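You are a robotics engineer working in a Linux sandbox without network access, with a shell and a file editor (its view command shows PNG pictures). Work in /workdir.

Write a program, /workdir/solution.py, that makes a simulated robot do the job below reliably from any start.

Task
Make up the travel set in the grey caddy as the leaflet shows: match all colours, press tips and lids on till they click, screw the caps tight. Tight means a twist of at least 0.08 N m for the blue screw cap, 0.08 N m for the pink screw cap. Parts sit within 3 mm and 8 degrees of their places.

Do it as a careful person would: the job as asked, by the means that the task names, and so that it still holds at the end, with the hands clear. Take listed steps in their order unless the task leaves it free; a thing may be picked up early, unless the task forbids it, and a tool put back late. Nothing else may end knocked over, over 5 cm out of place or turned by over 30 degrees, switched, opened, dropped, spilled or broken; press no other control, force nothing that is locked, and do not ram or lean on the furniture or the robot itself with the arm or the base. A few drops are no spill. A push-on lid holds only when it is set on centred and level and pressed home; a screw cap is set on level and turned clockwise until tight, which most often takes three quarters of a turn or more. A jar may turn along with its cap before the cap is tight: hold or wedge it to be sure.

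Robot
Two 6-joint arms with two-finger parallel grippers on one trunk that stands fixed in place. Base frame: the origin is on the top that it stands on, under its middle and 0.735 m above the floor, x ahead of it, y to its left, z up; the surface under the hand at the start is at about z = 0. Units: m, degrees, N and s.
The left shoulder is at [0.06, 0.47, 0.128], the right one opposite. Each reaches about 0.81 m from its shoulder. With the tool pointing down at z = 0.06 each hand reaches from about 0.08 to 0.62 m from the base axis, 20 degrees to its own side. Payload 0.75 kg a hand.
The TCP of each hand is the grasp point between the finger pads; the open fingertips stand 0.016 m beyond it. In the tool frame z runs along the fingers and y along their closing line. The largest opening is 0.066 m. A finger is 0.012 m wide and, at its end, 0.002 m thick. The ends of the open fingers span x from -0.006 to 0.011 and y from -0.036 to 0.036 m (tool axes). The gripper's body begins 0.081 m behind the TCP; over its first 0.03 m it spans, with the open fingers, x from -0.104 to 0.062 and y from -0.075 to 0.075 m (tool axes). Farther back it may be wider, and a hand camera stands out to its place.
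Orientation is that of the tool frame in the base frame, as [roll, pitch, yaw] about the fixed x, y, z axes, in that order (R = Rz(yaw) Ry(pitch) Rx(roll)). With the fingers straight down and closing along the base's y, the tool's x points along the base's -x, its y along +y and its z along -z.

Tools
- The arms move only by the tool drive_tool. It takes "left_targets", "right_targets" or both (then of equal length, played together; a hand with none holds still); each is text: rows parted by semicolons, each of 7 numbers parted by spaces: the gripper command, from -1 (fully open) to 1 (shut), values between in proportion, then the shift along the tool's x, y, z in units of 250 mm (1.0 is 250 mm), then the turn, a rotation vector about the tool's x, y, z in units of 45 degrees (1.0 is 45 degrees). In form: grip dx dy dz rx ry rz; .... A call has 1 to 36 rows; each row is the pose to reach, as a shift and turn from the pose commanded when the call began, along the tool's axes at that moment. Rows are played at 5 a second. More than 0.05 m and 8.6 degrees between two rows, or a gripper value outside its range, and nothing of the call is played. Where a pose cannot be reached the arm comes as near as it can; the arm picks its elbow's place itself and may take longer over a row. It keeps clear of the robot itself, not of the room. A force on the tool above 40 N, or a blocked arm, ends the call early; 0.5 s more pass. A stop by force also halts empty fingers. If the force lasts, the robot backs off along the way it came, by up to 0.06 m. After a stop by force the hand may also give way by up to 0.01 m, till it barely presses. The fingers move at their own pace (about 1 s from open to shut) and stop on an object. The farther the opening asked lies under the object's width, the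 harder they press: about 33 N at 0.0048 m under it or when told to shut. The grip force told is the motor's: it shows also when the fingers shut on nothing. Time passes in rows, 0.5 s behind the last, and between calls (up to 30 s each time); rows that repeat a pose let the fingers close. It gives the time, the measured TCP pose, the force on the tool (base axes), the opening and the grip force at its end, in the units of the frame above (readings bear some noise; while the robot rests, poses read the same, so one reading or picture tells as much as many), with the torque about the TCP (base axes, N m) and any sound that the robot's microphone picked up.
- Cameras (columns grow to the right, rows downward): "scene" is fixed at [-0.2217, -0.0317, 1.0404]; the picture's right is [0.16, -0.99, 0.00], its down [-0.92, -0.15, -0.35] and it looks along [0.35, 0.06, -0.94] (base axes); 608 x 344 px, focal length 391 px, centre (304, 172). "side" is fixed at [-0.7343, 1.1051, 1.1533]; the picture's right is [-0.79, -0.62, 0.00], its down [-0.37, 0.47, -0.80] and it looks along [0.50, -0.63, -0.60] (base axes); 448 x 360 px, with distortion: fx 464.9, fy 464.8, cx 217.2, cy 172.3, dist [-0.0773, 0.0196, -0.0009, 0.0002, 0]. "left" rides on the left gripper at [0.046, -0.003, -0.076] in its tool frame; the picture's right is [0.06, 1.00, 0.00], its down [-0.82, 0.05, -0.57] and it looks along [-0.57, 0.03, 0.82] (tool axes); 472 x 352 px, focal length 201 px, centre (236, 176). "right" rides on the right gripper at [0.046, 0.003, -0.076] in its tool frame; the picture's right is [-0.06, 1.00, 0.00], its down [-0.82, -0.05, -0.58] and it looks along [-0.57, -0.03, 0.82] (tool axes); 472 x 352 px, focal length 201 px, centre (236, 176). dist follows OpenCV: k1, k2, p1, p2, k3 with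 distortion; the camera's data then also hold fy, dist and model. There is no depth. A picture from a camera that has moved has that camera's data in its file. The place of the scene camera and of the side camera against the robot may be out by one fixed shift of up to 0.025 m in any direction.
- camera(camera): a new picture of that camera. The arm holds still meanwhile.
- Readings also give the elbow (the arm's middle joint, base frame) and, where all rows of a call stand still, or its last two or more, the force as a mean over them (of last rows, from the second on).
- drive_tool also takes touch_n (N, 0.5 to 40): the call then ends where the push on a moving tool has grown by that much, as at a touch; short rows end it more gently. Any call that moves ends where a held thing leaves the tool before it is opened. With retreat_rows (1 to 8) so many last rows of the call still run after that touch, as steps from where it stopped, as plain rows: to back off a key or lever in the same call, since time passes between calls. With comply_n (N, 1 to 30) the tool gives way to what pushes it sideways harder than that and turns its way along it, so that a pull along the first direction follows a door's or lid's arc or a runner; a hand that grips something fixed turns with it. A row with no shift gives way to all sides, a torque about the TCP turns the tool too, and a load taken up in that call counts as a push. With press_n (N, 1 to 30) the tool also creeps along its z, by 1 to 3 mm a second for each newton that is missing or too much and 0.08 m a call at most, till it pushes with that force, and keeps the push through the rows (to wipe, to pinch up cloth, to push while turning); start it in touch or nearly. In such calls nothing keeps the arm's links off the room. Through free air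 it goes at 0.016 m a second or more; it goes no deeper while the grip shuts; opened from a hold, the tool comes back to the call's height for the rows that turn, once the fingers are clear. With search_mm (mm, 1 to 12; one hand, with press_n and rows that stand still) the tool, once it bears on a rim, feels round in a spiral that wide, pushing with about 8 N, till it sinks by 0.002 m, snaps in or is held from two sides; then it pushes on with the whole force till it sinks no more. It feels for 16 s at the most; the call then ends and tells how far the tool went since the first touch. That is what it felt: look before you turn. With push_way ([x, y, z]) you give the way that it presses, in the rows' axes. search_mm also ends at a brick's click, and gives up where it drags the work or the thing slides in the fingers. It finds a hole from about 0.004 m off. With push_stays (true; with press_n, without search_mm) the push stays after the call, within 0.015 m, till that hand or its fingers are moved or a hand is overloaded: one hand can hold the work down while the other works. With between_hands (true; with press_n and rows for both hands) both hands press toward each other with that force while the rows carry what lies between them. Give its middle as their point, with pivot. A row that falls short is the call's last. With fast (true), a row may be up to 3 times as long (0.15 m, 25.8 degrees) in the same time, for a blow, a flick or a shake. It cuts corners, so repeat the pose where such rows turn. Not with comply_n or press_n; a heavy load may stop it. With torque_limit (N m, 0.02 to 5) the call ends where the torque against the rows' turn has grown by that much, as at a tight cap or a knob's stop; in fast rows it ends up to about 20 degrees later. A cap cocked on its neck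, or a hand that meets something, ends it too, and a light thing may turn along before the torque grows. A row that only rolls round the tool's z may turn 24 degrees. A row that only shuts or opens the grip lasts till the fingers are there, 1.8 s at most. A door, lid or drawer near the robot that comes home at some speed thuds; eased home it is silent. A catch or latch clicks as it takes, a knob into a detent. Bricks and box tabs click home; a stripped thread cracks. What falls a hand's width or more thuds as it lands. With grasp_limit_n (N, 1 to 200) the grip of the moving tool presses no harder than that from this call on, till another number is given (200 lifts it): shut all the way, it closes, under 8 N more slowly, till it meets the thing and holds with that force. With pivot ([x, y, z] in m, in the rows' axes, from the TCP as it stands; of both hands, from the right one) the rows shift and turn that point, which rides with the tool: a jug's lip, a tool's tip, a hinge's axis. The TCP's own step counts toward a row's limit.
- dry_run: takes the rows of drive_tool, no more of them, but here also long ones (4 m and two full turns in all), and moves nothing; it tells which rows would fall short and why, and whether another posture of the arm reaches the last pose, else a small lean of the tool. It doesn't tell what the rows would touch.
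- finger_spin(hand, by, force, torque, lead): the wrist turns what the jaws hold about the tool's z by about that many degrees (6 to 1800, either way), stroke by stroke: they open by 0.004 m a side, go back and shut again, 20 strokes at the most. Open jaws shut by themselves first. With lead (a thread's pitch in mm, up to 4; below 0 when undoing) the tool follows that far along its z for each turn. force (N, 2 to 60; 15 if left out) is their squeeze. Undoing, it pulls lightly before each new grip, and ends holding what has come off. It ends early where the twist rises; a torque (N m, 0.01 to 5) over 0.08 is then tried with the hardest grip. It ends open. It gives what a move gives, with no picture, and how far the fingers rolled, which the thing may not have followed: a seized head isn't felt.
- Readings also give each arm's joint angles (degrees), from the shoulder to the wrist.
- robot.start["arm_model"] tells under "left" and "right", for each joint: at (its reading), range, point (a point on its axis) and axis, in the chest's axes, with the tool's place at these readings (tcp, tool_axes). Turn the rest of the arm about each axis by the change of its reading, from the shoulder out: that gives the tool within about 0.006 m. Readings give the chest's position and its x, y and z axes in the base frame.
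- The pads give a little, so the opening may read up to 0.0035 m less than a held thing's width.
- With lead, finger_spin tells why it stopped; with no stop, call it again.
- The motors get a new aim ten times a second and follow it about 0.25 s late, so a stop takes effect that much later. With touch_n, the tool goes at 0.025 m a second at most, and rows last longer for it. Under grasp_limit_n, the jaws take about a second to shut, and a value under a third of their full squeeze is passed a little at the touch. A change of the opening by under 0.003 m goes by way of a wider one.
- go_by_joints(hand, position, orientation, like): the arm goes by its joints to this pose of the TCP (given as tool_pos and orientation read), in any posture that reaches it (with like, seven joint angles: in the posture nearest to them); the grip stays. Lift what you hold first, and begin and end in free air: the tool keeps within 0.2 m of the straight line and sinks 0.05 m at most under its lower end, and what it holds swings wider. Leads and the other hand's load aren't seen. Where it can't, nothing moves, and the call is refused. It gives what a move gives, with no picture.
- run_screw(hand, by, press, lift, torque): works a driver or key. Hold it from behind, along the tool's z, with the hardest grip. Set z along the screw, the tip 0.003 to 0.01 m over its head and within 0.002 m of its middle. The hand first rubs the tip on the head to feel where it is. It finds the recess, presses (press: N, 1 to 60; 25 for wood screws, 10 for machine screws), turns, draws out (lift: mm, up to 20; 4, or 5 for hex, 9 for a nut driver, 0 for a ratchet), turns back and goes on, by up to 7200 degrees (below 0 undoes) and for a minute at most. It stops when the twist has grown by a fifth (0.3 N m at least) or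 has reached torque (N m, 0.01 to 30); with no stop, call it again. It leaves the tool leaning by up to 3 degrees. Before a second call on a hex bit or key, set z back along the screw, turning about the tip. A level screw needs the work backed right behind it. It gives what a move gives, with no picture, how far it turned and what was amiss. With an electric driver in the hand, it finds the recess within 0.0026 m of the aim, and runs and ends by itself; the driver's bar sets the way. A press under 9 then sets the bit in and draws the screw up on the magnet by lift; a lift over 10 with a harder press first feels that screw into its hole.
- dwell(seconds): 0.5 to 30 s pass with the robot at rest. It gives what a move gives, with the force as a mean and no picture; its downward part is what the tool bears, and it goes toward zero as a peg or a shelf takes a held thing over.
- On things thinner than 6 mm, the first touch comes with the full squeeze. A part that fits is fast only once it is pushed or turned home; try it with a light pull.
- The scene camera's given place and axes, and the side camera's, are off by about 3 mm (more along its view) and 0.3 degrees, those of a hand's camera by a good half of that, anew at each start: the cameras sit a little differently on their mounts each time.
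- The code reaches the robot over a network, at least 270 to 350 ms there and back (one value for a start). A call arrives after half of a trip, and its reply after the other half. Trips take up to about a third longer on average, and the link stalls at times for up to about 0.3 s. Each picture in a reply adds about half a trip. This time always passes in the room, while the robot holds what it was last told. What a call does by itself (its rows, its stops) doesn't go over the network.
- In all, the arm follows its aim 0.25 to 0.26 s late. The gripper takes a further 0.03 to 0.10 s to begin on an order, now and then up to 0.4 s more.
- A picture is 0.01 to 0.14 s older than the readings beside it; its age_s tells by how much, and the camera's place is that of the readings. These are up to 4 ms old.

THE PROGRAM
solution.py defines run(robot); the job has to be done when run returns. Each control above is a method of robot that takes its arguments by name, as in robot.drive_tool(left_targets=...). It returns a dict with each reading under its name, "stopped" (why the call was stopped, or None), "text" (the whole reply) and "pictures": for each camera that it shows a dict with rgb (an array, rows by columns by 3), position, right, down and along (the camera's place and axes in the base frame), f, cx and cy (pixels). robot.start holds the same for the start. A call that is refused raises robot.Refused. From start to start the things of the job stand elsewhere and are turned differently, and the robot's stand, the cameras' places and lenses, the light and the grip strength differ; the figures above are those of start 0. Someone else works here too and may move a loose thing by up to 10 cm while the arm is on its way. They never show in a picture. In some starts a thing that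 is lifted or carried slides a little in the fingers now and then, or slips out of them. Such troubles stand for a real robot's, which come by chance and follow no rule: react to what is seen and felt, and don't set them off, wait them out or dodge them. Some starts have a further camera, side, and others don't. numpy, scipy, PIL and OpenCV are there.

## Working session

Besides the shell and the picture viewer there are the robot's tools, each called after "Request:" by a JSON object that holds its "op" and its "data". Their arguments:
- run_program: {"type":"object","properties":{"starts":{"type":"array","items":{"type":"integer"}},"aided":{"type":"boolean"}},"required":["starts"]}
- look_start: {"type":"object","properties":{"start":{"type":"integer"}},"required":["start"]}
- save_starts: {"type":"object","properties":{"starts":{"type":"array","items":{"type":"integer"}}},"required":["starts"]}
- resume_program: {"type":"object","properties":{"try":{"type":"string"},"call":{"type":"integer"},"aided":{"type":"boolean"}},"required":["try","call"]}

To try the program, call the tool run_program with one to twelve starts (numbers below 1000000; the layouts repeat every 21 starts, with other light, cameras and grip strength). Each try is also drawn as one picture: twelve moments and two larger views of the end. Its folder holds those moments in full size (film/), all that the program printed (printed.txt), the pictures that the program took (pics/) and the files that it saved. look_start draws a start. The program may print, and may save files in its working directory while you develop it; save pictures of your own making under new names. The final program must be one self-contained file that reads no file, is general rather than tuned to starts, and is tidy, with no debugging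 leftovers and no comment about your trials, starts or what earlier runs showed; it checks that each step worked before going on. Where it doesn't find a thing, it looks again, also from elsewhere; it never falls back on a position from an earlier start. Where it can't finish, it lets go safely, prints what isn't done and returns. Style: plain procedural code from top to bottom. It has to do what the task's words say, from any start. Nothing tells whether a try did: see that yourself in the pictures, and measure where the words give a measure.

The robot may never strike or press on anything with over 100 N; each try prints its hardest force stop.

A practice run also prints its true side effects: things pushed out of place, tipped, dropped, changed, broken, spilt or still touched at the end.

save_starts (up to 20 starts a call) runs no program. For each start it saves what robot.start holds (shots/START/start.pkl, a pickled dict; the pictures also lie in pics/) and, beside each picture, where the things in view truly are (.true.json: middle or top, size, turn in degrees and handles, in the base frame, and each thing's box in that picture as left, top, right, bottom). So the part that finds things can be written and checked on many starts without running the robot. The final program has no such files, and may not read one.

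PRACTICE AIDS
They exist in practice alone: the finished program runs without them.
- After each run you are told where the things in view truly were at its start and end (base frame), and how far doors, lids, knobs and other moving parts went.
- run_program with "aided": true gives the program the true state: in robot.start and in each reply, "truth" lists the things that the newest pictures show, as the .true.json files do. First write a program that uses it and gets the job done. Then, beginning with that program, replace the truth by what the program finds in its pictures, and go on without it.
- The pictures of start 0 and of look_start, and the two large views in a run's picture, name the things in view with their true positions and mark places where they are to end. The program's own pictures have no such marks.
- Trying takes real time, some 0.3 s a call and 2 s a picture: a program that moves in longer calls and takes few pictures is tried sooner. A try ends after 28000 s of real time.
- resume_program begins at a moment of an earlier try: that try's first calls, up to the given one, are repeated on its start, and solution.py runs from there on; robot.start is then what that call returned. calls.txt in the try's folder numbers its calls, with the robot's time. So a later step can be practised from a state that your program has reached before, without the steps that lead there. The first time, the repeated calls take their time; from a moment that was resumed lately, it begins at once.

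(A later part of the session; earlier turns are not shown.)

```bash
cd /workdir && cat src/5_find.py
```

```text
# ---------------------------------------------------------------- finding things

def blobs(view, colour, least=4):
    """Middle (pixels) and area of each patch of this colour."""
    mask = ((tone(view, colour) > 0) & (view['fingers'] == 0)).astype(np.uint8)
    _, _, stats, middles = cv2.connectedComponentsWithStats(mask)
    keep = stats[1:, cv2.CC_STAT_AREA] >= least
    return middles[1:][keep], stats[1:, cv2.CC_STAT_AREA][keep]


def on_level(view, at, height):
    """Where the rays through these pixels meet a level plane."""
    rays = rotated(view['camera'], np.c_[(at - view['middle']) / view['focal'], np.ones(len(at))])
    eye = view['camera'][:3, 3]
    return eye + rays * ((height - eye[Z]) / np.minimum(rays[:, Z], -1e-3))[..., None]


def on_table(points):
    return (points[..., X] > -0.13) & (points[..., X] < 0.52) & (abs(points[..., Y]) < 0.56)


def caddy_in(view, guesses=(), least=0.6):
    """The caddy's pose as this one view has it, found by pairs of its coloured dots; None if it doesn't show."""
    eye, dots, guesses = view['camera'][:3, 3], [], list(guesses)
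    for colour in ('blue', 'pink', 'green'):
        at, areas = blobs(view, colour, 3)
        points = on_level(view, at, CADDY_TOP * MM)
        usual = np.pi * (DOTS[colour][2] * MM * view['focal'] / mapped(inverse(view['camera']), points)[:, Z]) ** 2
        keep = on_table(points) & (areas < 2.5 * usual) & (areas > 0.15 * usual)
        dots += [(np.r_[DOTS[colour][:2], CADDY_TOP] * MM, point) for point in points[keep]]
    for k, (own_a, a) in enumerate(dots):
        for own_b, b in dots[:k]:
            scale = length(own_b - own_a) / length(b - a)
            if 0.82 < scale < 1.22:
                yaw = np.arctan2(*(b - a)[1::-1]) - np.arctan2(*(own_b - own_a)[1::-1])
                guesses.append(shift(*(eye + scale * (a - eye))) @ turn(Z, yaw) @ shift(*-own_a))
    quick = [fit('caddy', guess, [view], (8, 8, 8, 4, 4, 4), reaches=(6, 4), things={}) for guess in guesses]
    best = None
    for trial in sorted(quick, key=lambda trial: -trial['count'])[:3]:
        trial = fit('caddy', trial['pose'], [view], (20, 20, 20, 8, 8, 8), reaches=(5, 3, 3, 2, 1.5), things={})
        if trial['share'] > least and trial['count'] > (best['count'] if best else 70):
            best = trial
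    return best


def calibrate(sightings):
    """Fits both arms' joint errors and camera mounts to sightings of the caddy; gives the caddy's pose."""
    spread = np.r_[[3 * DEG] * 6, [2 * MM] * 3, [0.2 * DEG] * 3, 0.025 * DEG, 0.02 * DEG, 0.12 * DEG, 4 * MM, 4 * MM, 1.5 * MM]
    guess = upright(shift(z=-sightings[0]['pose'][Z, 3]) @ sightings[0]['pose'])

    def adopt(values):
        for hand, own in zip(HANDS, values[:36].reshape(2, 18) * spread):
            arms[hand].update(error=own[:6], mount=arms[hand]['given mount'] @ nudged(pose(), own[6:12]),
                              flex=FLEX + [0, own[12], own[13], own[14], own[14], 0], base=shift(*own[15:]))
        return nudged(guess, [values[36] * 0.05, values[37] * 0.05, 0, 0, 0, values[38] * 0.2])

    def misses(values):
        caddy, result = adopt(values), [values]
        for hand in HANDS:
            own = [s for s in sightings if s['view']['hand'] == hand]
            if own:
                cameras = tool_pose(hand, np.array([s['view']['q'] for s in own])) @ arms[hand]['mount']
                result += [s['scale'] @ offset(camera @ s['seen'], caddy) for s, camera in zip(own, cameras)]
        return np.concatenate(result)

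    for sighting in sightings:
        play_of_joints = jacobian(sighting['view']['hand'], sighting['view']['q'], guess[:3, 3]) * 0.04 * DEG
        doubt = np.linalg.inv(sighting['information'] + np.eye(6)) + play_of_joints @ play_of_joints.T
        sighting['scale'] = np.linalg.cholesky(np.linalg.inv(doubt)).T
    values = least_squares(misses, np.zeros(39), max_nfev=8).x
    values = least_squares(misses, values, loss='soft_l1', max_nfev=10).x
    for sighting, miss in zip(sorted(sightings, key=lambda s: s['view']['hand']), misses(values)[39:].reshape(-1, 6)):
        sighting['miss'] = length(miss)
    return adopt(values)


def balance_colours(views):
    for hand in HANDS:
        colours = np.vstack([view['raw'][::4, ::4][view['fingers'][::4, ::4] == 0] for view in views if view['hand'] == hand])
        plain = colours[(colours.min(1) > 100) & (colours.max(1) < 245) & (colours.min(1) > 0.72 * colours.max(1))]
        cast = np.median(plain / plain.mean(1, keepdims=True), 0)
        arms[hand]['balance'] = cast.max() / cast


def sight_caddy(views, guesses=()):
    sightings = []
    for view in views:
        found = caddy_in(prepare(view), guesses)
        if found:
            sightings.append({**found, 'view': view, 'seen': inverse(view['camera']) @ found['pose']})
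    return sightings


# ---------------------------------------------------------------- finding parts

# Tilts in which each kind of part comes to rest on a level face, and others to try for one that leans on something.
RESTS = {'bottle': ((0, 90), (50,)), 'cap': ((0, 90, 180), ()), 'tip': ((0, 104, 65), ()), 'lid': ((0,), (20, 90)),
         'case': ((0,), ()), 'applicator': ((90,), (0,)), 'mirror': ((90,), (0,)), 'board': ((0,), ())}
# What each board holds upright, and where.
HOLDERS = {'left board': ('applicator', (0, 65, 8)), 'right board': ('mirror', (0, 66, 8))}
HELD_UPRIGHT = ('applicator', 'mirror')
# The turn about its axis that leaves a part as it was; those not named are round.
SYMMETRY = {'bottle': 90, 'case': 360, 'mirror': 360}
LOOSE = ('blue bottle', 'pink bottle', 'blue cap', 'pink cap', 'blue tip', 'pink tip', 'green lid', 'case', 'white lid')


def kind(name):
    return name.split()[-1]


def middle_of(name, frame):
    return mapped(frame, SHAPES[name]['centre'])


def ground(points):
    """Height of the table, board or caddy under each point."""
    heights = np.zeros(points.shape[:-1])
    for name, top in (('left board', BOARD_TOP), ('right board', BOARD_TOP), ('caddy', CADDY_TOP)):
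        if name in place:
            over = (abs(mapped(inverse(place[name]), points)[..., :2]) < SHAPES[name]['half'][:2] - 1.5 * MM).all(-1)
            heights[over] = top * MM
    return heights


def dropped(name, frames):
    """The poses, raised or lowered till the thing touches the ground."""
    if name in ('leaflet', 'case', *HOLDERS):
        return frames
    points = mapped(frames, SHAPES[name]['hull'])
    return shift(z=(ground(points) - points[..., Z]).max(-1)) @ frames


def silhouette(view, name):
    mask = np.zeros(view['fingers'].shape, np.uint8)
    local = mapped(inverse(view['camera']) @ place[name], SHAPES[name]['hull'])
    if local[:, Z].min() > 0.02:
        outline = cv2.convexHull(np.round(pixels(view, local)).astype(np.int32))
        cv2.polylines(cv2.fillConvexPoly(mask, outline, 1), [outline], True, 1, 3)
    return mask


def evidence(view, name):
    """What each pixel says for a thing's colour, and whether it has a say at all.

    Pixels that the fingers or other parts account for have none; colour on the leaflet or off the table counts less.
    """
    if 'plain' not in view:
        at = np.mgrid[:view['fingers'].shape[0]:4, :view['fingers'].shape[1]:4][::-1].reshape(2, -1).T + 1.5
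        floor, eye = on_level(view, at, 0), view['camera'][:3, 3]
        plain = on_table(floor)
        if name != 'leaflet':
            near, far = mapped(inverse(place['leaflet']), eye), mapped(inverse(place['leaflet']), floor)
            on_panel = near + (far - near) * (near[Z] / (near[Z] - far[:, Z:]))
            plain &= (far[:, Z] > 0) | (abs(on_panel - SHAPES['leaflet']['centre']) > SHAPES['leaflet']['half'])[:, :2].any(1)
        plain = cv2.resize(plain.reshape(-1, (view['fingers'].shape[1] + 3) // 4).astype(np.float32), view['fingers'].shape[::-1])
        if name != 'leaflet':
            view['plain'] = plain
    say = 1 - view['fingers']
    for other in SEATS:
        if other in place and other != name:
            say &= 1 - silhouette(view, other)
    most = 0.4 + 0.6 * (plain if name == 'leaflet' else view['plain'])
    colour = cv2.dilate(tone(view, SHAPES[name]['colour']), np.ones((3, 3) if name == 'case' else (1, 1)))
    return cv2.merge([np.clip(colour, -0.3 if name == 'case' else -0.8, most) * say, say.astype(np.float32)])


def coverage(name, frames, views, maps, stride=1):
    """For each pose: how much of the picture speaks for it less how much against it, and how much has a say."""
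    total, skin = np.zeros(frames.shape[:-2] + (2,)), SHAPES[name]['skin'][::stride]
    for view, image in zip(views, maps):
        seen = inverse(view['camera']) @ frames
        local, faces = mapped(seen, skin[:, :3]), rotated(seen, skin[:, 3:])
        sizes = np.maximum(-(faces * local).sum(-1), 0) * (local[..., Z] > 0.03) / np.maximum(local[..., Z], 0.03) ** 3
        weight = stride * view['focal'] ** 2 * length(middle_of(name, seen))[..., None] / 0.25
        total += weight * (sample(image, pixels(view, local)) * sizes[..., None]).sum(-2)
    return total[..., 0], total[..., 1]


def views_on(point, views, things):
    """Indices of the views that have the point in sight."""
    chosen = []
    for k, view in enumerate(views):
        local = mapped(inverse(view['camera']), point)
        inside = (abs(pixels(view, local) - view['middle']) < view['middle'] + 20).all()
        if local[Z] > 0.03 and inside and not hidden(view, point[None], things)[0]:
            chosen.append(k)
    return chosen


def rest_poses(name):
    """The ways in which a thing may lie, with its middle at the origin."""
    if name == 'leaflet':
        return turn(Z, np.arange(-120, -59, 10) * DEG) @ turn(X, 62 * DEG) @ shift(*-SHAPES[name]['skin'][:, :3].mean(0))
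    about = SHAPES[name]['skin'][:, :3].mean(0)
    frames = []
    for tilt in sum(RESTS[kind(name)], ()):
        span = 360 if tilt % 180 else {'board': 180, 'mirror': 180, 'bottle': 90}.get(kind(name), 1)
        frames.append(turn(Z, np.arange(0, span, 22.5) * DEG) @ turn(X, tilt * DEG) @ shift(*-about))
    return np.concatenate(frames)


def patches(image, level):
    """Middle (pixels) and area of each patch over this level, save the faint ones."""
    _, labels, stats, middles = cv2.connectedComponentsWithStats((image > level).astype(np.uint8))
    return [(middles[k], stats[k, cv2.CC_STAT_AREA]) for k in np.unique(labels[image > max(level, 0.45)])]


def seeds_of(name, views, maps):
    """Rest poses laid on each patch of the thing's colour."""
    rests = rest_poses(name)
    usual = length(SHAPES[name]['skin'][:, 3:]).sum() / 4
    heights = -mapped(rests, SHAPES[name]['hull'])[..., Z].min(-1)
    if name in ('leaflet', 'case'):
        heights = -rests[:, Z, 3] + 4 * MM * (name == 'case')
    for view, image in zip(views, maps):
        for at, area in patches(image[..., 0], 0.15) + patches(image[..., 0], 0.7) * (name == 'white lid'):
            points = on_level(view, at[None], heights[:, None])[:, 0]
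            share = area / usual * (length(points[0] - view['camera'][:3, 3]) / view['focal']) ** 2
            if area >= 5 and 0.08 < share < 6 and on_table(points[0]) and SIDE.get(name.split()[0], 0) * points[0, Y] >= 0:
                frames = shift(*points.T) @ rests
                lifts = (dropped(name, frames) - frames)[:, Z, 3]
                yield points[0] + lifts[0] * UP, dropped(name, shift(*on_level(view, at[None], (heights + lifts)[:, None])[:, 0].T) @ rests)


def improved(name, frame, views, maps):
    """Searches round a pose for one that covers its colour better."""
    rng = np.random.default_rng(0)
    size = SHAPES[name]['half'][:2].min() * 1.4
    tipping = 0 if name in ('leaflet', *HOLDERS) else 8 * DEG
    spread = np.r_[[min(0.3 * size, 0.02) + 0.002] * 2, 0.003 * (name == 'case'), tipping, tipping, 12 * DEG]
    for scale in (1, 1, 0.7, 0.5, 0.35, 0.25):
        about = pose(position=mapped(frame, SHAPES[name]['skin'][:, :3].mean(0)))
        steps = rng.normal(0, 1, (48, 6)) * spread * scale * rng.integers(0, 2, (48, 2))[:, [0, 0, 0, 1, 1, 0]]
        frames = dropped(name, nudged(about, steps) @ inverse(about) @ frame)
        frame = frames[coverage(name, frames, views, maps, 2)[0].argmax()]
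    return frame


def candidates(name, views, count=5):
    """The likeliest poses of a thing, each with the views that show it."""
    maps = [evidence(view, name) for view in views]
    blocking = {other: place[other] for other in ('mast', 'mast foot', 'caddy', 'left base', 'right base')}
    solid = {other: frame for other, frame in all_but(name, 'table', 'caddy', *HOLDERS).items()}
    found = []
    for point, frames in seeds_of(name, views, maps):
        some = views_on(point, views, blocking if name == 'leaflet' else {**blocking, 'leaflet': place['leaflet']})
        gains = coverage(name, frames, [views[k] for k in some], [maps[k] for k in some], 4)[0]
        for k in np.argsort(-gains)[:3]:
            if gains[k] > 0:
                found.append((gains[k], frames[k], some))
    chosen = []
    for _, frame, some in sorted(found, key=lambda entry: -entry[0]):
        if name != 'leaflet' and distance(mapped(frame, SHAPES[name]['hull']), solid, 0.0).min() < -0.008:
            continue
        if all(length(middle_of(name, frame) - middle_of(name, other)) > 0.012 or frame[:3, Z] @ other[:3, Z] < 0.8 for other, _ in chosen):
            chosen.append((frame, some))
        if len(chosen) == count:
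            break
    for frame, some in chosen:
        own, own_maps = [views[k] for k in some], [maps[k] for k in some]
        yield improved(name, frame, own, own_maps), own, own_maps


def centre_of(name, frame):
    return pose(position=middle_of(name, frame))


def may_lean(name, frame):
    """Whether anything stands close enough for the part to lean on."""
    points = mapped(frame, SHAPES[name]['centre'] + SHAPES[name]['half'] * np.mgrid[-1:1:9j, -1:1:9j, -1:1:9j].reshape(3, -1).T)
    points[:, Z] = ground(points) + 4.5 * MM
    return distance(points, all_but(name), 0.004).min() < 0.004


def settled(name, frame, leaning):
    """The pose in which a part found about so would rest on a level face; None if it leans too much for that."""
    tilt = min(RESTS[kind(name)][0] + RESTS[kind(name)][1][:kind(name) in HELD_UPRIGHT], key=lambda tilt: abs(tilt * DEG - lean(frame)))
    slack = {'tip': 30, 'applicator': 12, 'mirror': 12, 'cap': 11, 'bottle': 4, 'lid': 13, 'case': 3.5}[kind(name)]
    up = rotated(inverse(frame), UP)
    side = unit(up * [1, 1, 0])
    if kind(name) in ('bottle', 'mirror'):
        side = np.round(side)
    wanted = unit(side * np.sin(tilt * DEG) + UP * np.cos(tilt * DEG))
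    about = centre_of(name, frame)
    swing = unit(np.cross(rotated(frame, wanted), UP)) * np.arccos(min(up @ wanted, 1))
    level = nudged(about, np.r_[0, 0, 0, swing]) @ inverse(about) @ frame
    points = mapped(level, SHAPES[name]['hull'])
    lowest = points[points[:, Z] < points[:, Z].min() + 1.5 * MM]
    drop = points[:, Z].min() - np.median(ground(lowest))
    return None if drop < -6 * MM or leaning and (length(swing) > slack * DEG or drop > 6 * MM) else raised(level, -drop)


def turned_over(name, frame):
    about = shift(*SHAPES[name]['centre'])
    return frame @ about @ turn(X, np.pi) @ inverse(about)


def wrong_way_round(name, frame, views, uneven=0.22):
    """Whether the views show a cap's bore at the other end; the closed end is all of one tone."""
    votes = 0
    for view in views:
        for sign, end in ((-1, frame), (1, turned_over(name, frame))):
            tones, weight = ring_tones(view, end @ turn(X, np.pi), (2.5, 4.5, 6.5, 9.7), all_but(name))
            votes += sign * weight * np.clip(np.median(np.ptp(tones, axis=0)) - uneven, -0.1, 0.15)
    return votes > 0


def fit_loose(name, expected, views, reaches):
    """Fits a loose part; one that is found to rest on a level face, or has nothing to lean on, is taken to do so exactly."""
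    found = fit(name, expected, views, (4, 4, 2, 6, 6, 8), centre_of(name, expected), reaches=reaches)
    if kind(name) == 'cap' and wrong_way_round(name, found['pose'], views):
        expected = turned_over(name, expected)
        found = fit(name, expected, views, (4, 4, 2, 6, 6, 8), centre_of(name, expected), turned_over(name, found['pose']))
    leaning = may_lean(name, found['pose'])
    level = settled(name, found['pose'], leaning)
    if level is not None:
        firm = fit(name, level, views, (3, 3, 1.5, 0.2, 0.2, 3), centre_of(name, level), reaches=(4, 3, 2, 1.5))
        if not leaning or firm['count'] > (0.6 if kind(name) in ('tip', *HELD_UPRIGHT) else 0.85) * found['count']:
            found = firm
    if kind(name) not in SYMMETRY:
        found['pose'] = found['pose'] @ turn(Z, -heading(inverse(expected) @ found['pose']))
    return found


def lookalikes(name, frame, views):
    """Poses that cover the part's colour just as well, as far as their edges make them worth a try."""
    if name == 'case':
        ring = shift(*SHAPES[name]['skin'][:, :3].mean(0))
        spun = upright(frame @ ring) @ turn(Z, np.arange(0, 360, 15) * DEG) @ inverse(ring)
        near = sorted(views, key=lambda view: -len(edges_in_view(name, frame, view, {})[0]) / length(view['camera'][:3, 3] - frame[:3, 3]))
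        trials = [fit(name, other, near[:4], (2, 2, 2, 8, 8, 8), frame @ ring, reaches=(5, 4, 2), things={}) for other in spun]
        return [trial['pose'] for trial in sorted(trials, key=lambda trial: -trial['share'])[:2]]
    return [frame]


def locate(name, views):
    """The best fit of a loose part anywhere in these views, or None."""
    best = None
    for frame, own, maps in [(other, own, maps) for frame, own, maps in candidates(name, views, {'case': 2, 'white lid': 10}.get(name, 5))
                             for other in lookalikes(name, frame, own)]:
        found = fit_loose(name, frame, own, (4, 3, 2, 1.5))
        gain, area = coverage(name, found['pose'], own, maps)
        found.update(merit=max(gain, 0) * found['share'] ** 2, filled=gain / (area + 1e-6), views=len(own))
        if not best or found['merit'] > best['merit']:
            best = found
    return best


def locate_fixtures(views):
    """Finds the leaflet, the boards and what these hold."""
    trials = [fit('leaflet', frame, own, (8, 8, 1, 0.3, 0.3, 3), reaches=(8, 5, 3, 2)) for frame, own, _ in candidates('leaflet', views, 3)]
    if trials:
        place['leaflet'] = max(trials, key=lambda trial: trial['count'])['pose']
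    for view in views:
        view.pop('plain', None)
    for board, (name, spot) in HOLDERS.items():
        trials = [fit(board, frame @ turn(Z, quarter * DEG), own, (15, 15, 1, 0.2, 0.2, 8), reaches=(14, 10, 6, 4, 2))
                  for frame, own, _ in candidates(board, views, 2) for quarter in (0, 90)]
        if trials:
            best = max(trials, key=lambda trial: trial['count'])
            frames = [upright(best['pose']) @ turn(Z, half * DEG) @ shift(z=-best['pose'][Z, 3]) for half in (0, 180)]
            held = [fit(name, frame @ shift(*np.array(spot) * MM), views, (2, 2, 1, 1, 1, 2), reaches=(4, 3, 2, 1.5)) for frame in frames]
            k = int(held[1]['count'] > held[0]['count'])
            place[board] = frames[k]
            place[name], status[name] = held[k]['pose'], 'loose'
```

```bash
cd /workdir && cat src/6_plan.py src/9_run.py
```

```text
# ---------------------------------------------------------------- planning grasps

FINGERTIP, PAD_MIDDLE = 16 * MM, 2.5 * MM
ROUND, SQUARE = tuple(range(0, 360, 15)), (0, 90, 180, 270)
CROSSWISE = tuple(spin for spin in ROUND if not 45 < spin % 180 < 135)
# Where each kind of part may be pinched: x, z, how far behind the fingertips, the width there, and the closing lines about its axis.
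PINCHES = {'bottle': ((0, 38, 7, 26, SQUARE), (0, 34, 4, 26, SQUARE)),
           'tip': ((0, 15.5, 3, 11, ROUND), (0, 17, 2, 11, ROUND), (0, 8, 4, 14.5, ROUND)),
           'cap': ((0, 21, 8, 23, ROUND), (0, 19, 4, 23, ROUND)),
           'lid': ((0, 6.5, 4, 29, ROUND),),
           'case': ((18, 14, 2.5, 24, CROSSWISE), (-18, 14, 2.5, 24, CROSSWISE)),
           'mirror': ((0, 33, 7, 4, (0, 180)), (0, 45, 7, 4, (0, 180)), (0, 38, -1, 48, (90, 270))),
           'applicator': ((0, 36, 6, 12, ROUND), (0, 36, 2, 12, ROUND))}
SLANTS = np.arange(-168, 169, 12) * DEG
# What it costs to set a part down on the way and take it anew.
DETOUR = 2.0


def hold_of(pinch, slant, spin):
    """A part's pose in the tool frame."""
    x, z, inset = np.array(pinch[:3]) * MM
    return shift(PAD_MIDDLE, 0, FINGERTIP - inset) @ turn(Y, np.pi + slant) @ turn(Z, -spin) @ shift(-x, 0, -z)


def comfort(hand, tools, opening, things, leeway=0.0):
    """For each series of tool poses, a cost that grows near limits and obstacles (inf: impossible)."""
    q = joints_for(hand, tools)
    spare = np.minimum(q - JOINT_RANGE[0], JOINT_RANGE[1] - q) / DEG
    cost = (np.clip(1 - spare / [12, 12, 28, 20, 25, 15], 0, 1) ** 2).sum(-1).max(-1) * 3
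    cost[~(spare + leeway / 2 > [4, 4, 6, 4, 4, 4]).all((-1, -2))] = np.inf
    cost[~(abs(np.diff(q, axis=-2)) < 35 * DEG).all((-1, -2))] = np.inf
    body = {name: frame for name, frame in things.items() if name in FURNITURE and name != 'table' or name == 'leaflet'}
    floor = {name: frame for name, frame in things.items() if name in ('table', 'caddy', *HOLDERS)}
    rest = {name: frame for name, frame in things.items() if name not in body and name not in floor}
    for group, least, ample in ((floor, -0.3, 2.5), (rest, 1, 7), (body, 3, 16), (None, 0, 18)):
        good = np.isfinite(cost)
        if good.any():
            flat = q[good].reshape(-1, 6)
            if group is None:
                gaps = self_clearance(hand, flat, opening, home(other_hand(hand)), ample * MM)
            else:
                gaps = clearance(hand, flat, opening, group, None, ample * MM)
            gaps = gaps.reshape(good.sum(), -1).min(1) / MM
            cost[good] += np.where(gaps + leeway < least, np.inf, 3 * ((ample - gaps) / (ample - least)) ** 2)
    return cost


def cheapest(hand, tools, openings, things, leeway=0.0):
    """Cost of each series of tool poses with the best of the openings (each with its own cost), and that opening."""
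    costs = np.array([comfort(hand, tools, opening, things, leeway) + extra for opening, extra in openings])
    return costs.min(0), np.array(openings)[costs.argmin(0), 0]


def approach(grasp):
    """Tool poses on the way to a grasp, from the last look on, and up again."""
    return np.stack([grasp @ shift(z=-0.04), grasp @ shift(z=-0.018), grasp, raised(grasp, 0.025), raised(grasp, 0.06)], -3)


def grasps_of(name, frame, hand, things, leeway=0.0):
    """The ways in which the hand can take a part that lies so."""
    grasps = []
    for rank, pinch in enumerate(PINCHES[kind(name)]):
        width, spins = pinch[3] * MM, np.array(pinch[4]) * DEG
        finger = FINGER_BALLS + [0, width / 2, 0, 0]
        balls = np.vstack([finger, finger * [1, -1, 1, 1], HAND_BALLS])
        holds = hold_of(pinch, SLANTS[:, None], spins)
        tools = frame @ inverse(holds)
        fits = (tools[..., Z, Z] < -0.45) & (abs(tools[..., Z, Y]) < 0.4)
        fits[fits] = (depth_outside(name, holds[fits], balls[:, :3]) - balls[:, 3]).min(-1) > -0.6 * MM
        tools = tools[fits]
        tight = -(depth_outside(name, holds[fits], balls[:, :3] + [0, 0, 0.002]) - balls[:, 3]).min(-1) / MM
        costs, openings = cheapest(hand, approach(tools), ((width + 0.018, 0), (width + 0.011, 0.6), (width + 0.006, 1.8)), things, leeway)
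        costs += (lean(tools @ turn(X, np.pi)) / (40 * DEG)) ** 2 + (tools[:, Z, Y] / 0.2) ** 2 + 0.3 * rank ** 3 + np.clip(tight - 0.6, 0, 1)
        for tried_name, tried_tool in session['tried']:
            near = length((tools - tried_tool)[:, :3].reshape(-1, 12) * ([1, 1, 1, 30] * 3))
            costs += 3 * (tried_name == name) * np.exp(-(near / 0.7) ** 2)
        for cost, opening, slant, spin in zip(costs, openings, *np.nonzero(fits)):
            if np.isfinite(cost):
                grasps.append({'cost': cost, 'hand': hand, 'pinch': pinch, 'slant': SLANTS[slant], 'spin': spins[spin], 'opening': opening})
    return grasps


def best_plan(name, grasps, goal, depth, things):
    """The best of the grasps for setting the part down at the goal, coming from depth above it; None if none will do."""
    step = SYMMETRY.get(kind(name), 15) * DEG
    known, best = {}, None
    for grasp in sorted(grasps, key=lambda grasp: grasp['cost']):
        cost = grasp['cost'] + ((grasp['slant'] - 4 * DEG) / (45 * DEG)) ** 2 * (depth > 0)
        if best and cost >= best['cost'] or depth > 0 and abs(grasp['slant']) > 90 * DEG:
            continue
        spin = (grasp['spin'] + 1e-6) % step
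        key = grasp['hand'], grasp['pinch'], grasp['slant'], round(spin, 3)
        if key not in known:
            width, turns = grasp['pinch'][3] * MM, np.arange(0, 359 * DEG, step)
            tools = goal @ turn(Z, turns) @ inverse(hold_of(grasp['pinch'], grasp['slant'], spin))
            series = np.stack([raised(tools, height) for height in (0, depth / 2 + 0.01, depth + 0.025, depth + 0.06)], 1)
            costs, releases = cheapest(grasp['hand'], series, ((width + 0.01, 0), (width + 0.005, 0.5)), things)
            costs += (tools[:, Z, Y] / 0.2) ** 2 + (depth == 0) * (lean(tools @ turn(X, np.pi)) / (40 * DEG)) ** 2
            known[key] = costs.min(), releases[costs.argmin()], turns[costs.argmin()]
        extra, release, turned = known[key]
        if cost + extra < (best['cost'] if best else np.inf):
            best = {**grasp, 'cost': cost + extra, 'release': release, 'turn': turned + spin - grasp['spin']}
    return best


def free_spots(name, hand):
    """Open, level places that the hand reaches with ease; the best first."""
    grid = np.mgrid[0.0:0.44:0.02, 0.08:0.44:0.02, 0:1].reshape(3, -1).T * [1, SIDE[hand], 1]
    around = ground(grid[:, None] + rotated(turn(Z, np.arange(0, 360, 30) * DEG), [0.045, 0, 0]))
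    grid[:, Z] = around.max(1)
    room = distance(grid + 0.012 * UP, all_but(name, 'table', *HOLDERS), 0.1)
    level = (np.ptp(around, axis=1) == 0) & (distance(grid + 0.004 * UP, all_but(name, 'table'), 0.01) > 0.003)
    for board in HOLDERS:
        if board in place:
            posts = mapped(place[board], np.c_[SHAPES[board]['blocks'][1:, :2], np.zeros(3)])
            level &= length((grid[:, None] - posts)[..., :2]).min(1) > 0.05
    merit = room - 0.4 * abs(length((grid - SHOULDER[hand])[:, :2]) - 0.3) - ~level
    spots = []
    for k in np.argsort(-merit):
        if len(spots) < 2 and level[k] and room[k] > 0.04 and all(length(grid[k] - spot) > 0.08 for spot in spots):
            spots.append(grid[k])
    return spots


def resting_poses(name, spot):
    """The ways in which a part can be left on this spot."""
    frames = []
    for tilt in RESTS[kind(name)][0][:2]:
        span = 360 if tilt or name == 'case' else 1
        frames += list(turn(Z, np.arange(0, span, 40) * DEG) @ turn(Y, tilt * DEG) @ shift(*-SHAPES[name]['centre']))
    return [shift(*spot) @ raised(frame, -mapped(frame, SHAPES[name]['hull'])[:, Z].min()) for frame in frames]


def plan_for(name, aside=False):
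    """How to bring the part to its seat or, where that is awkward, first to a better place (its 'stop'); None if there is no way."""
    if kind(name) not in SYMMETRY:
        axis = place[name][:3, Z]
        place[name] = shift(*place[name][:3, 3]) @ turn(Z, np.arctan2(axis[Y], axis[X])) @ turn(Y, lean(place[name]))
    things, detour = all_but(name), DETOUR * (1 + 2 * session['moved'].count(name))
    seat, depth = None if aside else seat_of(name), SEATS[name][2] * MM
    for leeway in (0, 2, 4.5):
        grasps = {hand: grasps_of(name, place[name], hand, things, leeway) for hand in HANDS}
        best = None if aside else best_plan(name, grasps['left'] + grasps['right'], seat, depth, things)
        for hand in sorted(HANDS, key=lambda hand: -SIDE[hand] * place[name][Y, 3]):
            if not grasps[hand] or best and best['cost'] < min(grasp['cost'] for grasp in grasps[hand]) + detour:
                continue
            for stop in (stop for spot in free_spots(name, hand) for stop in resting_poses(name, spot)):
                first = best_plan(name, grasps[hand], stop, 0, things)
                if not first or best and first['cost'] + detour > best['cost']:
                    continue
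                second = {'cost': 0} if aside else best_plan(name, grasps_of(name, stop, hand, things), seat, depth, things)
                cost = first['cost'] + detour + (second['cost'] if second else 30)
                if not best or cost < best['cost']:
                    best = {**first, 'cost': cost, 'stop': stop}
        if best:
            return best
    return None


def overhead(hand, tool, opening):
    """Joint angles above this tool pose: clear of any part, as far as the arm can rise there."""
    low = clearance(hand, joints_for(hand, tool), opening, {'table': pose()}, load_of(hand), SAFE_HEIGHT)[0]
    tools = raised(tool, (SAFE_HEIGHT - low) * np.linspace(1, 0, 6))
    good = np.isfinite(comfort(hand, tools[:, None], opening, all_but(arms[hand]['part'])))
    return joints_for(hand, tools[good.argmax() if good.any() else -1])


def viewpoints(point, taken):
    """Hands and joint angles for a look at the point; the best come first, and differ most from the views taken."""
    yaw, pitch, roll = np.mgrid[0:360:30, -25:26:25, -25:26:25].reshape(3, -1)
    tools = pointing_down(*point, yaw, pitch, roll) @ shift(0.026, 0, -0.14)
    tools = raised(tools, np.maximum(SAFE_HEIGHT + 0.025 - tools[:, Z, 3], 0))
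    options = []
    for hand in HANDS:
        q, cameras = joints_for(hand, tools), tools @ arms[hand]['mount']
        costs = comfort(hand, tools[:, None], OPEN, place) + 0.3 * abs(q - arms[hand]['q']).max(1) + (not parked(other_hand(hand)))
        for view in taken:
            costs += 3 * np.exp(-(length(cameras[:, :3, 3] - view['camera'][:3, 3]) / 0.1) ** 2)
        for k in np.flatnonzero(np.isfinite(costs)):
            options.append((costs[k] + 5 * hidden({'camera': cameras[k]}, point[None] + 0.03 * UP, all_but(*SEATS))[0], hand, q[k]))
    return [option[1:] for option in sorted(options, key=lambda option: option[0])]


# ---------------------------------------------------------------- the job

# Tool poses of the right hand (x, y, z, yaw, pitch, roll) that show the table, and the caddy from all sides.
SURVEY = ((0.11, -0.17, 0.18, -30, 10, -20), (0.15, 0, 0.16, -30, -20, -10), (0.11, -0.11, 0.16, 75, -20, -20),
          (0.14, -0.22, 0.16, 75, 20, 30), (0.15, -0.06, 0.15, 180, -10, 0), (0.21, -0.08, 0.17, 165, -30, -30),
          (0.26, -0.26, 0.24, 165, 30, 20))
# The leaflet's steps.
STEPS = (('blue bottle', 'pink bottle'), ('blue tip', 'pink tip'), ('blue cap', 'pink cap'), ('case',),
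         ('green lid', 'white lid'), ('mirror',), ('applicator',))


def begin(robot):
    session.clear()
    session.update(robot=robot, work='caddy', tried=[], moved=[], offered=set(), fast=set(), astray=False)
    status.update(dict.fromkeys(SEATS, 'lost'))
    place.clear()
    place.update(FURNITURE, leaflet=shift(0.355, 0, 0) @ turn(Z, -90 * DEG) @ LEAFLET_PANEL)
    for hand in HANDS:
        picture = robot.start['pictures'].get(hand) or robot.camera(camera=hand)['pictures'][hand]
        mount = inverse(read_pose(robot.start, hand)) @ camera_pose(picture)
        arms[hand] = {'sure': False, 'bias': np.zeros(6), 'balance': np.ones(3, np.float32), 'opening': OPEN, 'part': None,
                      'mount': mount, 'given mount': mount}
    forget_errors()
    note(robot.start)


def forget_errors():
    for arm in arms.values():
        arm.update(error=np.zeros(6), flex=np.zeros(6), base=pose())


def survey_pictures(step_aside):
    views = []
    for hand in sorted(HANDS, key=lambda hand: -abs(tool_pose(hand)[Y, 3])):
        travel(hand, home(hand), OPEN)
    for hand in HANDS:
        for spot in SURVEY:
            mirrored = np.multiply(np.add(spot, (0, step_aside, 0, 0, 0, 0)), (1, -1, 1, -1, 1, -1) if hand == 'left' else 1)
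            try:
                travel(hand, joints_for(hand, pointing_down(*mirrored)))
                stay(hand)
                views.append(look(hand))
            except Trouble as trouble:
                print(trouble)
        travel(hand, home(hand))
    return views


def survey():
    """Looks over the table with both hands, learns the arms' errors from the caddy, and finds everything."""
    for step_aside in (0, 0.03, -0.03):
        forget_errors()
        views = survey_pictures(step_aside)
        for hand in HANDS:
            learn_mount(hand, views)
        balance_colours(views)
        sightings = sight_caddy(views)
        if len(sightings) < 4:
            continue
        sightings = sight_caddy(views, [calibrate(sightings)])
        place['caddy'] = calibrate(sightings)
        dbg('misses', np.array([sighting['miss'] for sighting in sightings]))
        good = [sighting['view']['hand'] for sighting in sightings if sighting['miss'] < 6]
        if min(map(good.count, HANDS)) >= 3 and len(good) >= len(sightings) - 2:
            break
    if 'caddy' not in place:
        raise Trouble('the caddy is not to be seen')
    locate_fixtures([prepare(view) for view in views])
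    for name in LOOSE:
        found = locate(name, views)
        if found:
            place[name], status[name] = found['pose'], 'loose' if convincing(found) else 'lost'
        dbg('found', name, status[name], found and (middle_of(name, found['pose']) / MM, lean(found['pose']) / DEG, found['share'], found['filled']))


def ready(name):
    """Whether the part is still to be done, and what must come before it is."""
    before = name.replace('cap', 'tip') if kind(name) == 'cap' else SEATS[name][0]
    return status[name] != 'done' and status.get(before, 'done') == 'done'


def in_the_way(name):
    """The loose part that lies closest by this one or its seat, if any lies close and has not been moved yet."""
    points = np.vstack([mapped(frame, SHAPES[name]['hull']) for frame in (place[name], seat_of(name))])
    gaps = {other: distance(points, {other: place[other]}, 0.03).min() for other in LOOSE
            if other != name and status[other] == 'loose' and other not in session['moved']}
    return min((other for other in gaps if gaps[other] < 0.025), key=gaps.get, default=None)


def work_on(name, make_room):
    """Goes on with a part from however it stands, till it is done or there is trouble."""
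    session['work'] = name
    try:
        for _ in range(5):
            dbg('== ', name, status[name])
            if session['astray']:
                hunt_caddy()
            elif status[name] == 'lost':
                hunt(name)
            elif status[name] == 'loose' and make_room and in_the_way(name):
                deliver(in_the_way(name), aside=True)
            elif status[name] == 'loose':
                deliver(name)
            elif status[name] == 'started' and kind(name) == 'cap':
                screw(name)
            elif status[name] == 'started':
                push_again(name)
            dbg_truth(name)
            if status[name] == 'done':
                break
    except Trouble as trouble:
        print('%s: %s' % (name, trouble))
        dbg('TROUBLE', name, trouble)
        for hand in HANDS:
            recover(hand)


def inspect():
    """Looks at the set from up to three sides; a part that shows at home in none of the views is looked for anew."""
    views, doubtful = [], [name for name in SEATS if status[name] == 'done' and kind(name) != 'tip']
    while doubtful and len(views) < 3:
        view = look_at(place['caddy'][:3, 3] + 0.04 * UP, views)
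        if not view:
            return
        views.append(view)
        heights = {name: height_in_seat(name, view) for name in doubtful}
        doubtful = [name for name in doubtful if heights[name] is None or heights[name] > 3.5 * MM]
        dbg('doubtful', doubtful)
    status.update(dict.fromkeys(doubtful, 'lost'))


def make_up_set():
    for round_number in range(2):
        for step in STEPS:
            for attempt in range(6 - 3 * round_number):
                for name in filter(ready, step):
                    work_on(name, attempt in (2, 4))
            dbg_checkpoint(step[0])
        if not round_number:
            inspect()


def run(robot):
    begin(robot)
    try:
        survey()
        dbg_checkpoint('survey')
        make_up_set()
    except Trouble as trouble:
        print(trouble)
    for hand in sorted(HANDS, key=parked):
        try:
            park(hand)
        except Trouble as trouble:
            print(trouble)
    missing = [name for name in SEATS if status[name] != 'done']
    print('Not done: ' + ', '.join(missing) if missing else 'The travel set is made up.')
```

```bash
cd /workdir && sed -n 1,330p src/7_handle.py
```

```text
# ---------------------------------------------------------------- keeping track

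# Per part: what it goes into or onto, where it sits there, and how far that lies under the mouth.
SEATS = {'blue bottle': ('caddy', (*POCKETS['blue bottle'], 8), 20), 'pink bottle': ('caddy', (*POCKETS['pink bottle'], 8), 20),
         'blue tip': ('blue bottle', (0, 0, 59), 7), 'pink tip': ('pink bottle', (0, 0, 59), 7),
         'blue cap': ('blue bottle', (0, 0, 55), 13.5), 'pink cap': ('pink bottle', (0, 0, 55), 13.5),
         'case': ('caddy', (*POCKETS['case'], 22), 6),
         'green lid': ('case', (*WELLS['green lid'], 9), 8), 'white lid': ('case', (*WELLS['white lid'], 9), 8),
         'mirror': ('caddy', (*POCKETS['mirror'], 10), 18), 'applicator': ('caddy', (*POCKETS['applicator'], 8), 20)}
SNAPPING = ('tip', 'lid')
SEARCH_GRID = np.mgrid[0:0.37:0.18, -0.425:0.43:0.17, 0:1].reshape(3, -1).T

# How each part stands: 'lost', 'loose', 'started' (in its seat, but not home or not fast) or 'done'.
status = {}


def seat_of(name):
    host, spot, _ = SEATS[name]
    return place[host] @ shift(*np.array(spot) * MM)


def turn_in_seat(name):
    """The nearest turn about its axis with which the part fits its seat."""
    angle, step = heading(inverse(seat_of(name)) @ place[name]), SYMMETRY.get(kind(name), 0) * DEG
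    return np.round(angle / step) * step if step else angle


def move_with_riders(name, frame):
    for rider, (host, _, _) in SEATS.items():
        if host == name and status[rider] in ('started', 'done'):
            move_with_riders(rider, frame @ inverse(place[name]) @ place[rider])
    place[name] = pose(Rotation.from_matrix(frame[:3, :3]).as_matrix(), frame[:3, 3])


def refit_caddy(view, riders=()):
    """Finds the caddy again, near its place or wherever it has got to; tells whether it showed."""
    before, trials = place['caddy'], []
    for afar in (False, True):
        if afar:
            found = trials[0]['share'] < 0.65 and caddy_in(view, least=0.35)
            if not found:
                break
            move_with_riders('caddy', found['pose'])
        level = upright(raised(place['caddy'], -place['caddy'][Z, 3]))
        trials.append(fit('caddy', level, [view], (3, 3, 1, 0.4, 0.4, 2), start=place['caddy'], reaches=(8, 5, 3, 2, 1.5), riders=riders))
        dbg('  caddy', afar, trials[-1]['share'], trials[-1]['count'], trials[-1]['move'])
    found = max(trials, key=lambda trial: trial['count'])
    shown = (found['share'] - 0.4) * found['count'] > 7
    session['astray'] = not shown and (session['astray'] or found['total'] > 60)
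    move_with_riders('caddy', found['pose'] if shown else before)
    return shown


def sight_seat(name, view):
    """Finds the caddy and, within the play of its pocket, what the part goes onto; tells whether they showed."""
    hosts = {SEATS[name][0]} - {'caddy'}
    if not refit_caddy(view, hosts):
        return False
    for host in hosts:
        found = fit(host, seat_of(host) @ turn(Z, turn_in_seat(host)), [view], (0.25, 0.25, 0.1, 0.5, 0.5, 0.5), reaches=(4, 3, 2, 1.5))
        dbg('  host', host, found['share'], found['count'], found['move'])
        move_with_riders(host, found['pose'])
    return True


def height_in_seat(name, view):
    """How far above home the part stands in its seat; None if it doesn't show there."""
    if name not in session['offered'] or status.get(SEATS[name][0], 'done') != 'done' or not sight_seat(name, view):
        return None
    seat = seat_of(name) @ turn(Z, turn_in_seat(name))
    if edge_on(name, seat, view):
        return None
    sliding = kind(name) not in ('cap', *SNAPPING)
    sway = 2 if sliding else 0.7
    trials = [fit(name, raised(seat, height * MM), [view], (0.4, 0.4, 1.5, sway, sway, 0.6), reaches=(3, 2, 1.5))
              for height in np.arange(0, 0.75 * SEATS[name][2], 3)]
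    found = max(trials, key=lambda trial: trial['count'] * trial['share'])
    if sliding and found['count'] * found['share'] < 1.3 * trials[0]['count'] * trials[0]['share'] + 4:
        found = trials[0]
    free = fit(name, found['pose'], [view], (3, 3, 3, 6, 6, 6), centre_of(name, found['pose']), reaches=(6, 4, 3, 2, 1.5))
    dbg('  in seat', name, found['share'], found['count'], 'free', free['count'], free['move'], offset(found['pose'], seat) / [MM, MM, MM, DEG, DEG, DEG])
    frame = found['pose']
    shown = found['share'] > (0.55 if sliding else 0.4) and found['count'] > 8 and free['count'] < 1.4 * found['count'] + 8
    if kind(name) == 'tip':
        # A bare neck has much the outline of a tip, but its bore is dark and it lacks the nozzle.
        (bore, rim), weight = ring_tones(view, raised(seat, 7 * MM), (2.5, 6.2), all_but(name))
        gain, area = coverage(name, seat, [view], [evidence(view, name)])
        frame = frame if shown else raised(seat, 2 * MM)
        shown = (np.median(rim) - np.median(bore) < 0.31 if weight else shown) and gain > -0.6 * area - 8
        dbg('  bare', np.median(rim) - np.median(bore), weight, gain, area)
    if not shown:
        return None
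    move_with_riders(name, frame)
    return frame[Z, 3] - seat[Z, 3]


def judge(name, view, leeway=3.5):
    """Sets the part's status if it shows in its seat; tells whether it does."""
    height = height_in_seat(name, view)
    if height is not None:
        home_will_do = kind(name) not in ('cap', *SNAPPING)
        status[name] = 'done' if name in session['fast'] or home_will_do and height < leeway * MM else 'started'
    return height is not None


def convincing(found):
    return bool(found) and found['share'] > max(0.5, 0.95 - found['filled']) and found['filled'] > 0.2 and found['count'] > 12


def review(name, view):
    """Brings a loose part's place up to date as far as this view shows it; tells whether it lay as thought."""
    frames = shift(*np.mgrid[-10:11:2, -10:11:2, 0:1].reshape(3, -1) * MM) @ place[name]
    starts = place[name], frames[coverage(name, frames, [view], [evidence(view, name)], 3)[0].argmax()]
    trials = [fit(name, frame, [view], (3, 3, 1, 0.5, 0.5, 2), centre_of(name, frame), reaches=(4, 3, 2, 1.5)) for frame in starts]
    found = trials[0] if trials[0]['share'] > 0.65 else max(trials, key=lambda trial: trial['count'])
    dbg('  review', name, found['share'], found['count'], offset(found['pose'], place[name])[:3] / MM)
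    if trials[0]['total'] < 12:
        return True
    if found['share'] > 0.45:
        place[name] = found['pose']
        return True
    found = locate(name, [view])
    if convincing(found):
        place[name] = found['pose']
    else:
        status[name] = 'lost'
    return False


def review_around(point, view):
    """Reviews the loose parts near the point; tells whether they all lay as thought."""
    held = arms[view['hand']]['part']
    near = [name for name in SEATS if status[name] == 'loose' and name != held and length((place[name][:3, 3] - point)[:2]) < 0.13]
    return all([review(name, view) for name in near])


def refit_held(hand, view, way=-UP, slides=(3, 6, 9), swings=()):
    """Follows the held part. It may have slid this way or swung in the fingers, but that counts only if it fits far better."""
    arm = arms[hand]
    name, expected, across = arm['part'], view['tool'] @ arm['anchor'], view['tool'][:3, Y]
    pivot = view['tool'] @ shift(PAD_MIDDLE, 0, 0.011)
    best = fit(name, expected, [view], (0.3, 0.3, 0.1, 0.1, 0.2, 0.3), pivot, reaches=(3, 2, 1.5))
    dbg('  held', name, best['share'], best['count'], best['move'])
    way = unit(way - across * (way @ across))
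    track = pose(np.c_[way, across, np.cross(way, across)], pivot[:3, 3])
    slid = [fit(name, shift(*way * slide * MM) @ expected, [view], (2, 0.3, 0.3, 0.1, 0.2, 0.3), track, reaches=(4, 3, 2, 1.5))
            for slide in slides if name != 'mirror']
    swung = [fit(name, expected, [view], (2, 0.3, 4, 0.2, 6, 1), pivot, pivot @ turn(Y, swing * DEG) @ inverse(pivot) @ best['pose'], (7, 5, 3, 2, 1.5))
             for swing in swings]
    for trials, least in ((slid, 0.5), (swung, 0.72)):
        found = max(trials, key=lambda trial: trial['count'] * trial['share'], default=best)
        if found['share'] > least and found['count'] > 1.3 * best['count'] + 5:
            dbg('  SLID', found['share'], found['count'], offset(found['pose'], expected) / [MM, MM, MM, DEG, DEG, DEG])
            best, arm['anchor'] = found, inverse(view['tool']) @ found['pose']
    place[name], arm['hold'] = best['pose'], inverse(view['tool']) @ best['pose']


def sideways(hand):
    """The level direction along the finger pads."""
    return unit(np.cross(tool_pose(hand)[:3, Y], UP))


def side_looks(hand, tool):
    """Views from either side of a tool pose, which itself has the mirror edge-on."""
    for side in (1, -1):
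        goal = overhead(hand, tool @ shift(y=0.05 * side), arms[hand]['opening'])
        if within_range(goal) and plan_path(hand, arms[hand]['q'], goal, arms[hand]['opening']):
            travel(hand, goal)
            yield look(hand)


def look_at(point, taken):
    """A new view of the point, or None if no hand gets there."""
    for hand, q in viewpoints(point, taken)[:4]:
        try:
            park(other_hand(hand))
            travel(hand, q, OPEN)
            stay(hand)
            return look(hand)
        except Trouble:
            continue
    return None


def hunt_caddy():
    last, views = place['caddy'][:3, 3], []
    for point in [last] * 3 + sorted(SEARCH_GRID, key=lambda point: length(point - last)):
        view = look_at(point, views)
        if view and refit_caddy(view):
            return
        views += [view] * bool(view)
    raise Trouble('the caddy is not to be seen')


def hunt(name):
    """Looks for a lost part from several sides: first round where it last was, then all over the table."""
    last = middle_of(name, dropped(name, place[name])) if name in place else place['caddy'][:3, 3]
    points = [last] * 3 + sorted(SEARCH_GRID, key=lambda point: length(point - last))
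    views, checked = [], [last]
    while points:
        point = points.pop(0)
        view = look_at(point, views)
        if not view:
            continue
        views.append(view)
        if length(point - place['caddy'][:3, 3]) < 0.15 and judge(name, view):
            return
        review_around(point, view)
        found = locate(name, views)
        dbg('  hunt', name, point / MM, found and (middle_of(name, found['pose']) / MM, found['share'], found['filled'], found['count'], found['views']))
        if convincing(found) and found['views'] > 1:
            place[name], status[name] = found['pose'], 'loose'
            session['fast'].discard(name)
            session['offered'].discard(name)
            return
        if found and found['share'] > 0.35 and length(middle_of(name, found['pose']) - checked).min() > 0.03:
            checked.append(middle_of(name, found['pose']))
            points[:0] = checked[-1:] * 2
    raise Trouble('the %s is not to be seen' % name)


# ---------------------------------------------------------------- handling parts

# Per kind of part, on its way in: its tilt, how far its low edge starts short of the wall, how far that edge stands out,
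# the push against the wall, how deep it is led then, the least depth at which it is truly in, and where its corner points.
ENTRIES = {'bottle': (9, 2.2, 16, 1.0, 5, 15, 45), 'tip': (13, 1.6, 4.2, 0.7, 5, 3, 0), 'cap': (5, -1.2, 11, 0.5, 8, 4.7, 0),
           'case': (7, 2.5, 33, 1.0, 5, 3.3, 45), 'lid': (7, -2, 14.5, 0.9, 5, 3.5, 0),
           'mirror': (13, 4.2, 22.6, 0.9, 5, 10, 25), 'applicator': (12, 2, 5.9, 0.8, 5, 13, 0)}
ENTRY_UNITS = np.array([DEG, MM, MM, 1, MM, MM, DEG])
CAP_PINCH, CAP_OPENING, CAP_STEP = (-2.5, 21, 8, 23), 0.034, 24 * DEG
# A cap is tight when it resists by this much more than it does while running down its thread.
TIGHT_TWIST = 0.095


def grasp_pose(name, plan):
    return place[name] @ inverse(hold_of(plan['pinch'], plan['slant'], plan['spin']))


def between_pads(name, hold, plan):
    """A part's pose in the tool once the pads have squared it up."""
    pinch = np.array([plan['pinch'][0], 0, plan['pinch'][1]]) * MM
    own = rotated(inverse(hold), [0, 1, 0]) * [1, 1, 0]
    if kind(name) in ('bottle', 'mirror'):
        own = np.round(own)
    twist = np.cross(rotated(hold, unit(own)), [0, 1, 0])
    return nudged(hold @ shift(*pinch), np.r_[0, -mapped(hold, pinch)[Y], 0, twist]) @ shift(*-pinch)


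def sight_part(name, views):
    """Finds the part again in the close views on the way to it; those from before it has moved are dropped."""
    if status[name] == 'started':
        seen = any([height_in_seat(name, view) is not None for view in views])
    else:
        found = fit_loose(name, place[name], views, (7, 5, 3, 2, 1.5))
        if len(views) > 1 and name != 'mirror':
            kept = fit(name, found['pose'], views[-1:], (0.5, 0.5, 0.5, 0.2, 0.2, 0.5), centre_of(name, found['pose']), reaches=(3, 2, 1.5))
            latest = fit_loose(name, found['pose'], views[-1:], (9, 7, 5, 3, 2, 1.5))
            if latest['count'] > 1.35 * kept['count'] + 8:
                dbg('  MOVED', kept['count'], latest['count'])
                found, views[:] = latest, views[-1:]
        dbg('  loose', name, found['share'], found['count'], offset(found['pose'], place[name]) / [MM, MM, MM, DEG, DEG, DEG], 'tilt', lean(found['pose']) / DEG)
        seen = found['share'] > 0.4
        place[name] = found['pose'] if seen else place[name]
    if not seen:
        status[name] = 'lost'
        raise Trouble('the %s is not where it was' % name)


def shut_on(name, plan):
    """Shuts the fingers; where they catch a wider rim under the place meant, they try again a little higher."""
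    hand = plan['hand']
    arm = arms[hand]
    stay(hand, 0.0)
    if arm['width'] / MM > plan['pinch'][3] + 1.5 and kind(name) in ('tip', 'case'):
        dbg('  gripped', arm['width'] / MM)
        stay(hand, plan['opening'])
        glide(hand, raised(tool_pose(hand), 0.002))
        sight_part(name, [look(hand)])
        stay(hand, 0.0)
    dbg('  gripped', arm['width'] / MM)
    if not -4 < arm['width'] / MM - plan['pinch'][3] < 1.5 or arm['width'] < 0.3 * MM:
        status[name] = 'lost'
        if arm['width'] < MM:
            session['offered'].discard(name)
        raise Trouble('the fingers have missed the %s' % name)
    hold = between_pads(name, inverse(tool_pose(hand)) @ place[name], plan)
    dbg('  hold', offset(hold, hold_of(plan['pinch'], plan['slant'], plan['spin'])) / [MM, MM, MM, DEG, DEG, DEG])
    arm.update(part=name, hold=hold, anchor=hold, grip=arm['width'], origin=place[name])


def grip(name, plan):
    """Closes in on the part, looking again at each stage, and shuts the fingers on it."""
    hand, planned = plan['hand'], grasp_pose(name, plan)
    session['tried'].append((name, planned))
    park(other_hand(hand))
    travel(hand, overhead(hand, planned @ shift(z=-0.04), plan['opening']), plan['opening'])
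    view = look(hand)
    if length(place[name][:3, 3] - place['caddy'][:3, 3]) < 0.14:
        refit_caddy(view)
    if not review_around(place[name][:3, 3], view):
        raise Trouble('things near the %s have moved' % name)
    views = list(side_looks(hand, planned @ shift(z=-0.04))) if name == 'mirror' else []
    travel(hand, joints_for(hand, grasp_pose(name, plan) @ shift(z=-0.04)))
    for back in (0.016, 0):
        views.append(look(hand))
        sight_part(name, views)
        change = offset(grasp_pose(name, plan), planned)
        if length(change[:3]) > 0.015 or length(change[3:]) > 12 * DEG:
            raise Trouble('the %s lies otherwise than it seemed' % name)
        glide(hand, grasp_pose(name, plan) @ shift(z=-back))
    trim(hand, grasp_pose(name, plan), [PAD_MIDDLE, 0, 0.012], 0.9 * MM, 3)
    sight_part(name, views + [look(hand)])
    if arms[hand]['push'] > 9 or length((grasp_pose(name, plan) - tool_pose(hand))[:3, 3]) > 0.006:
        raise Trouble('the fingers do not get round the %s' % name)
    shut_on(name, plan)


def open_up(hand, opening):
    follow(hand, arms[hand]['q'][None], free=False)
    arms[hand]['part'] = None
    stay(hand, opening)


def let_go(hand, opening):
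    open_up(hand, opening)
    glide(hand, raised(tool_pose(hand), 0.04))
```

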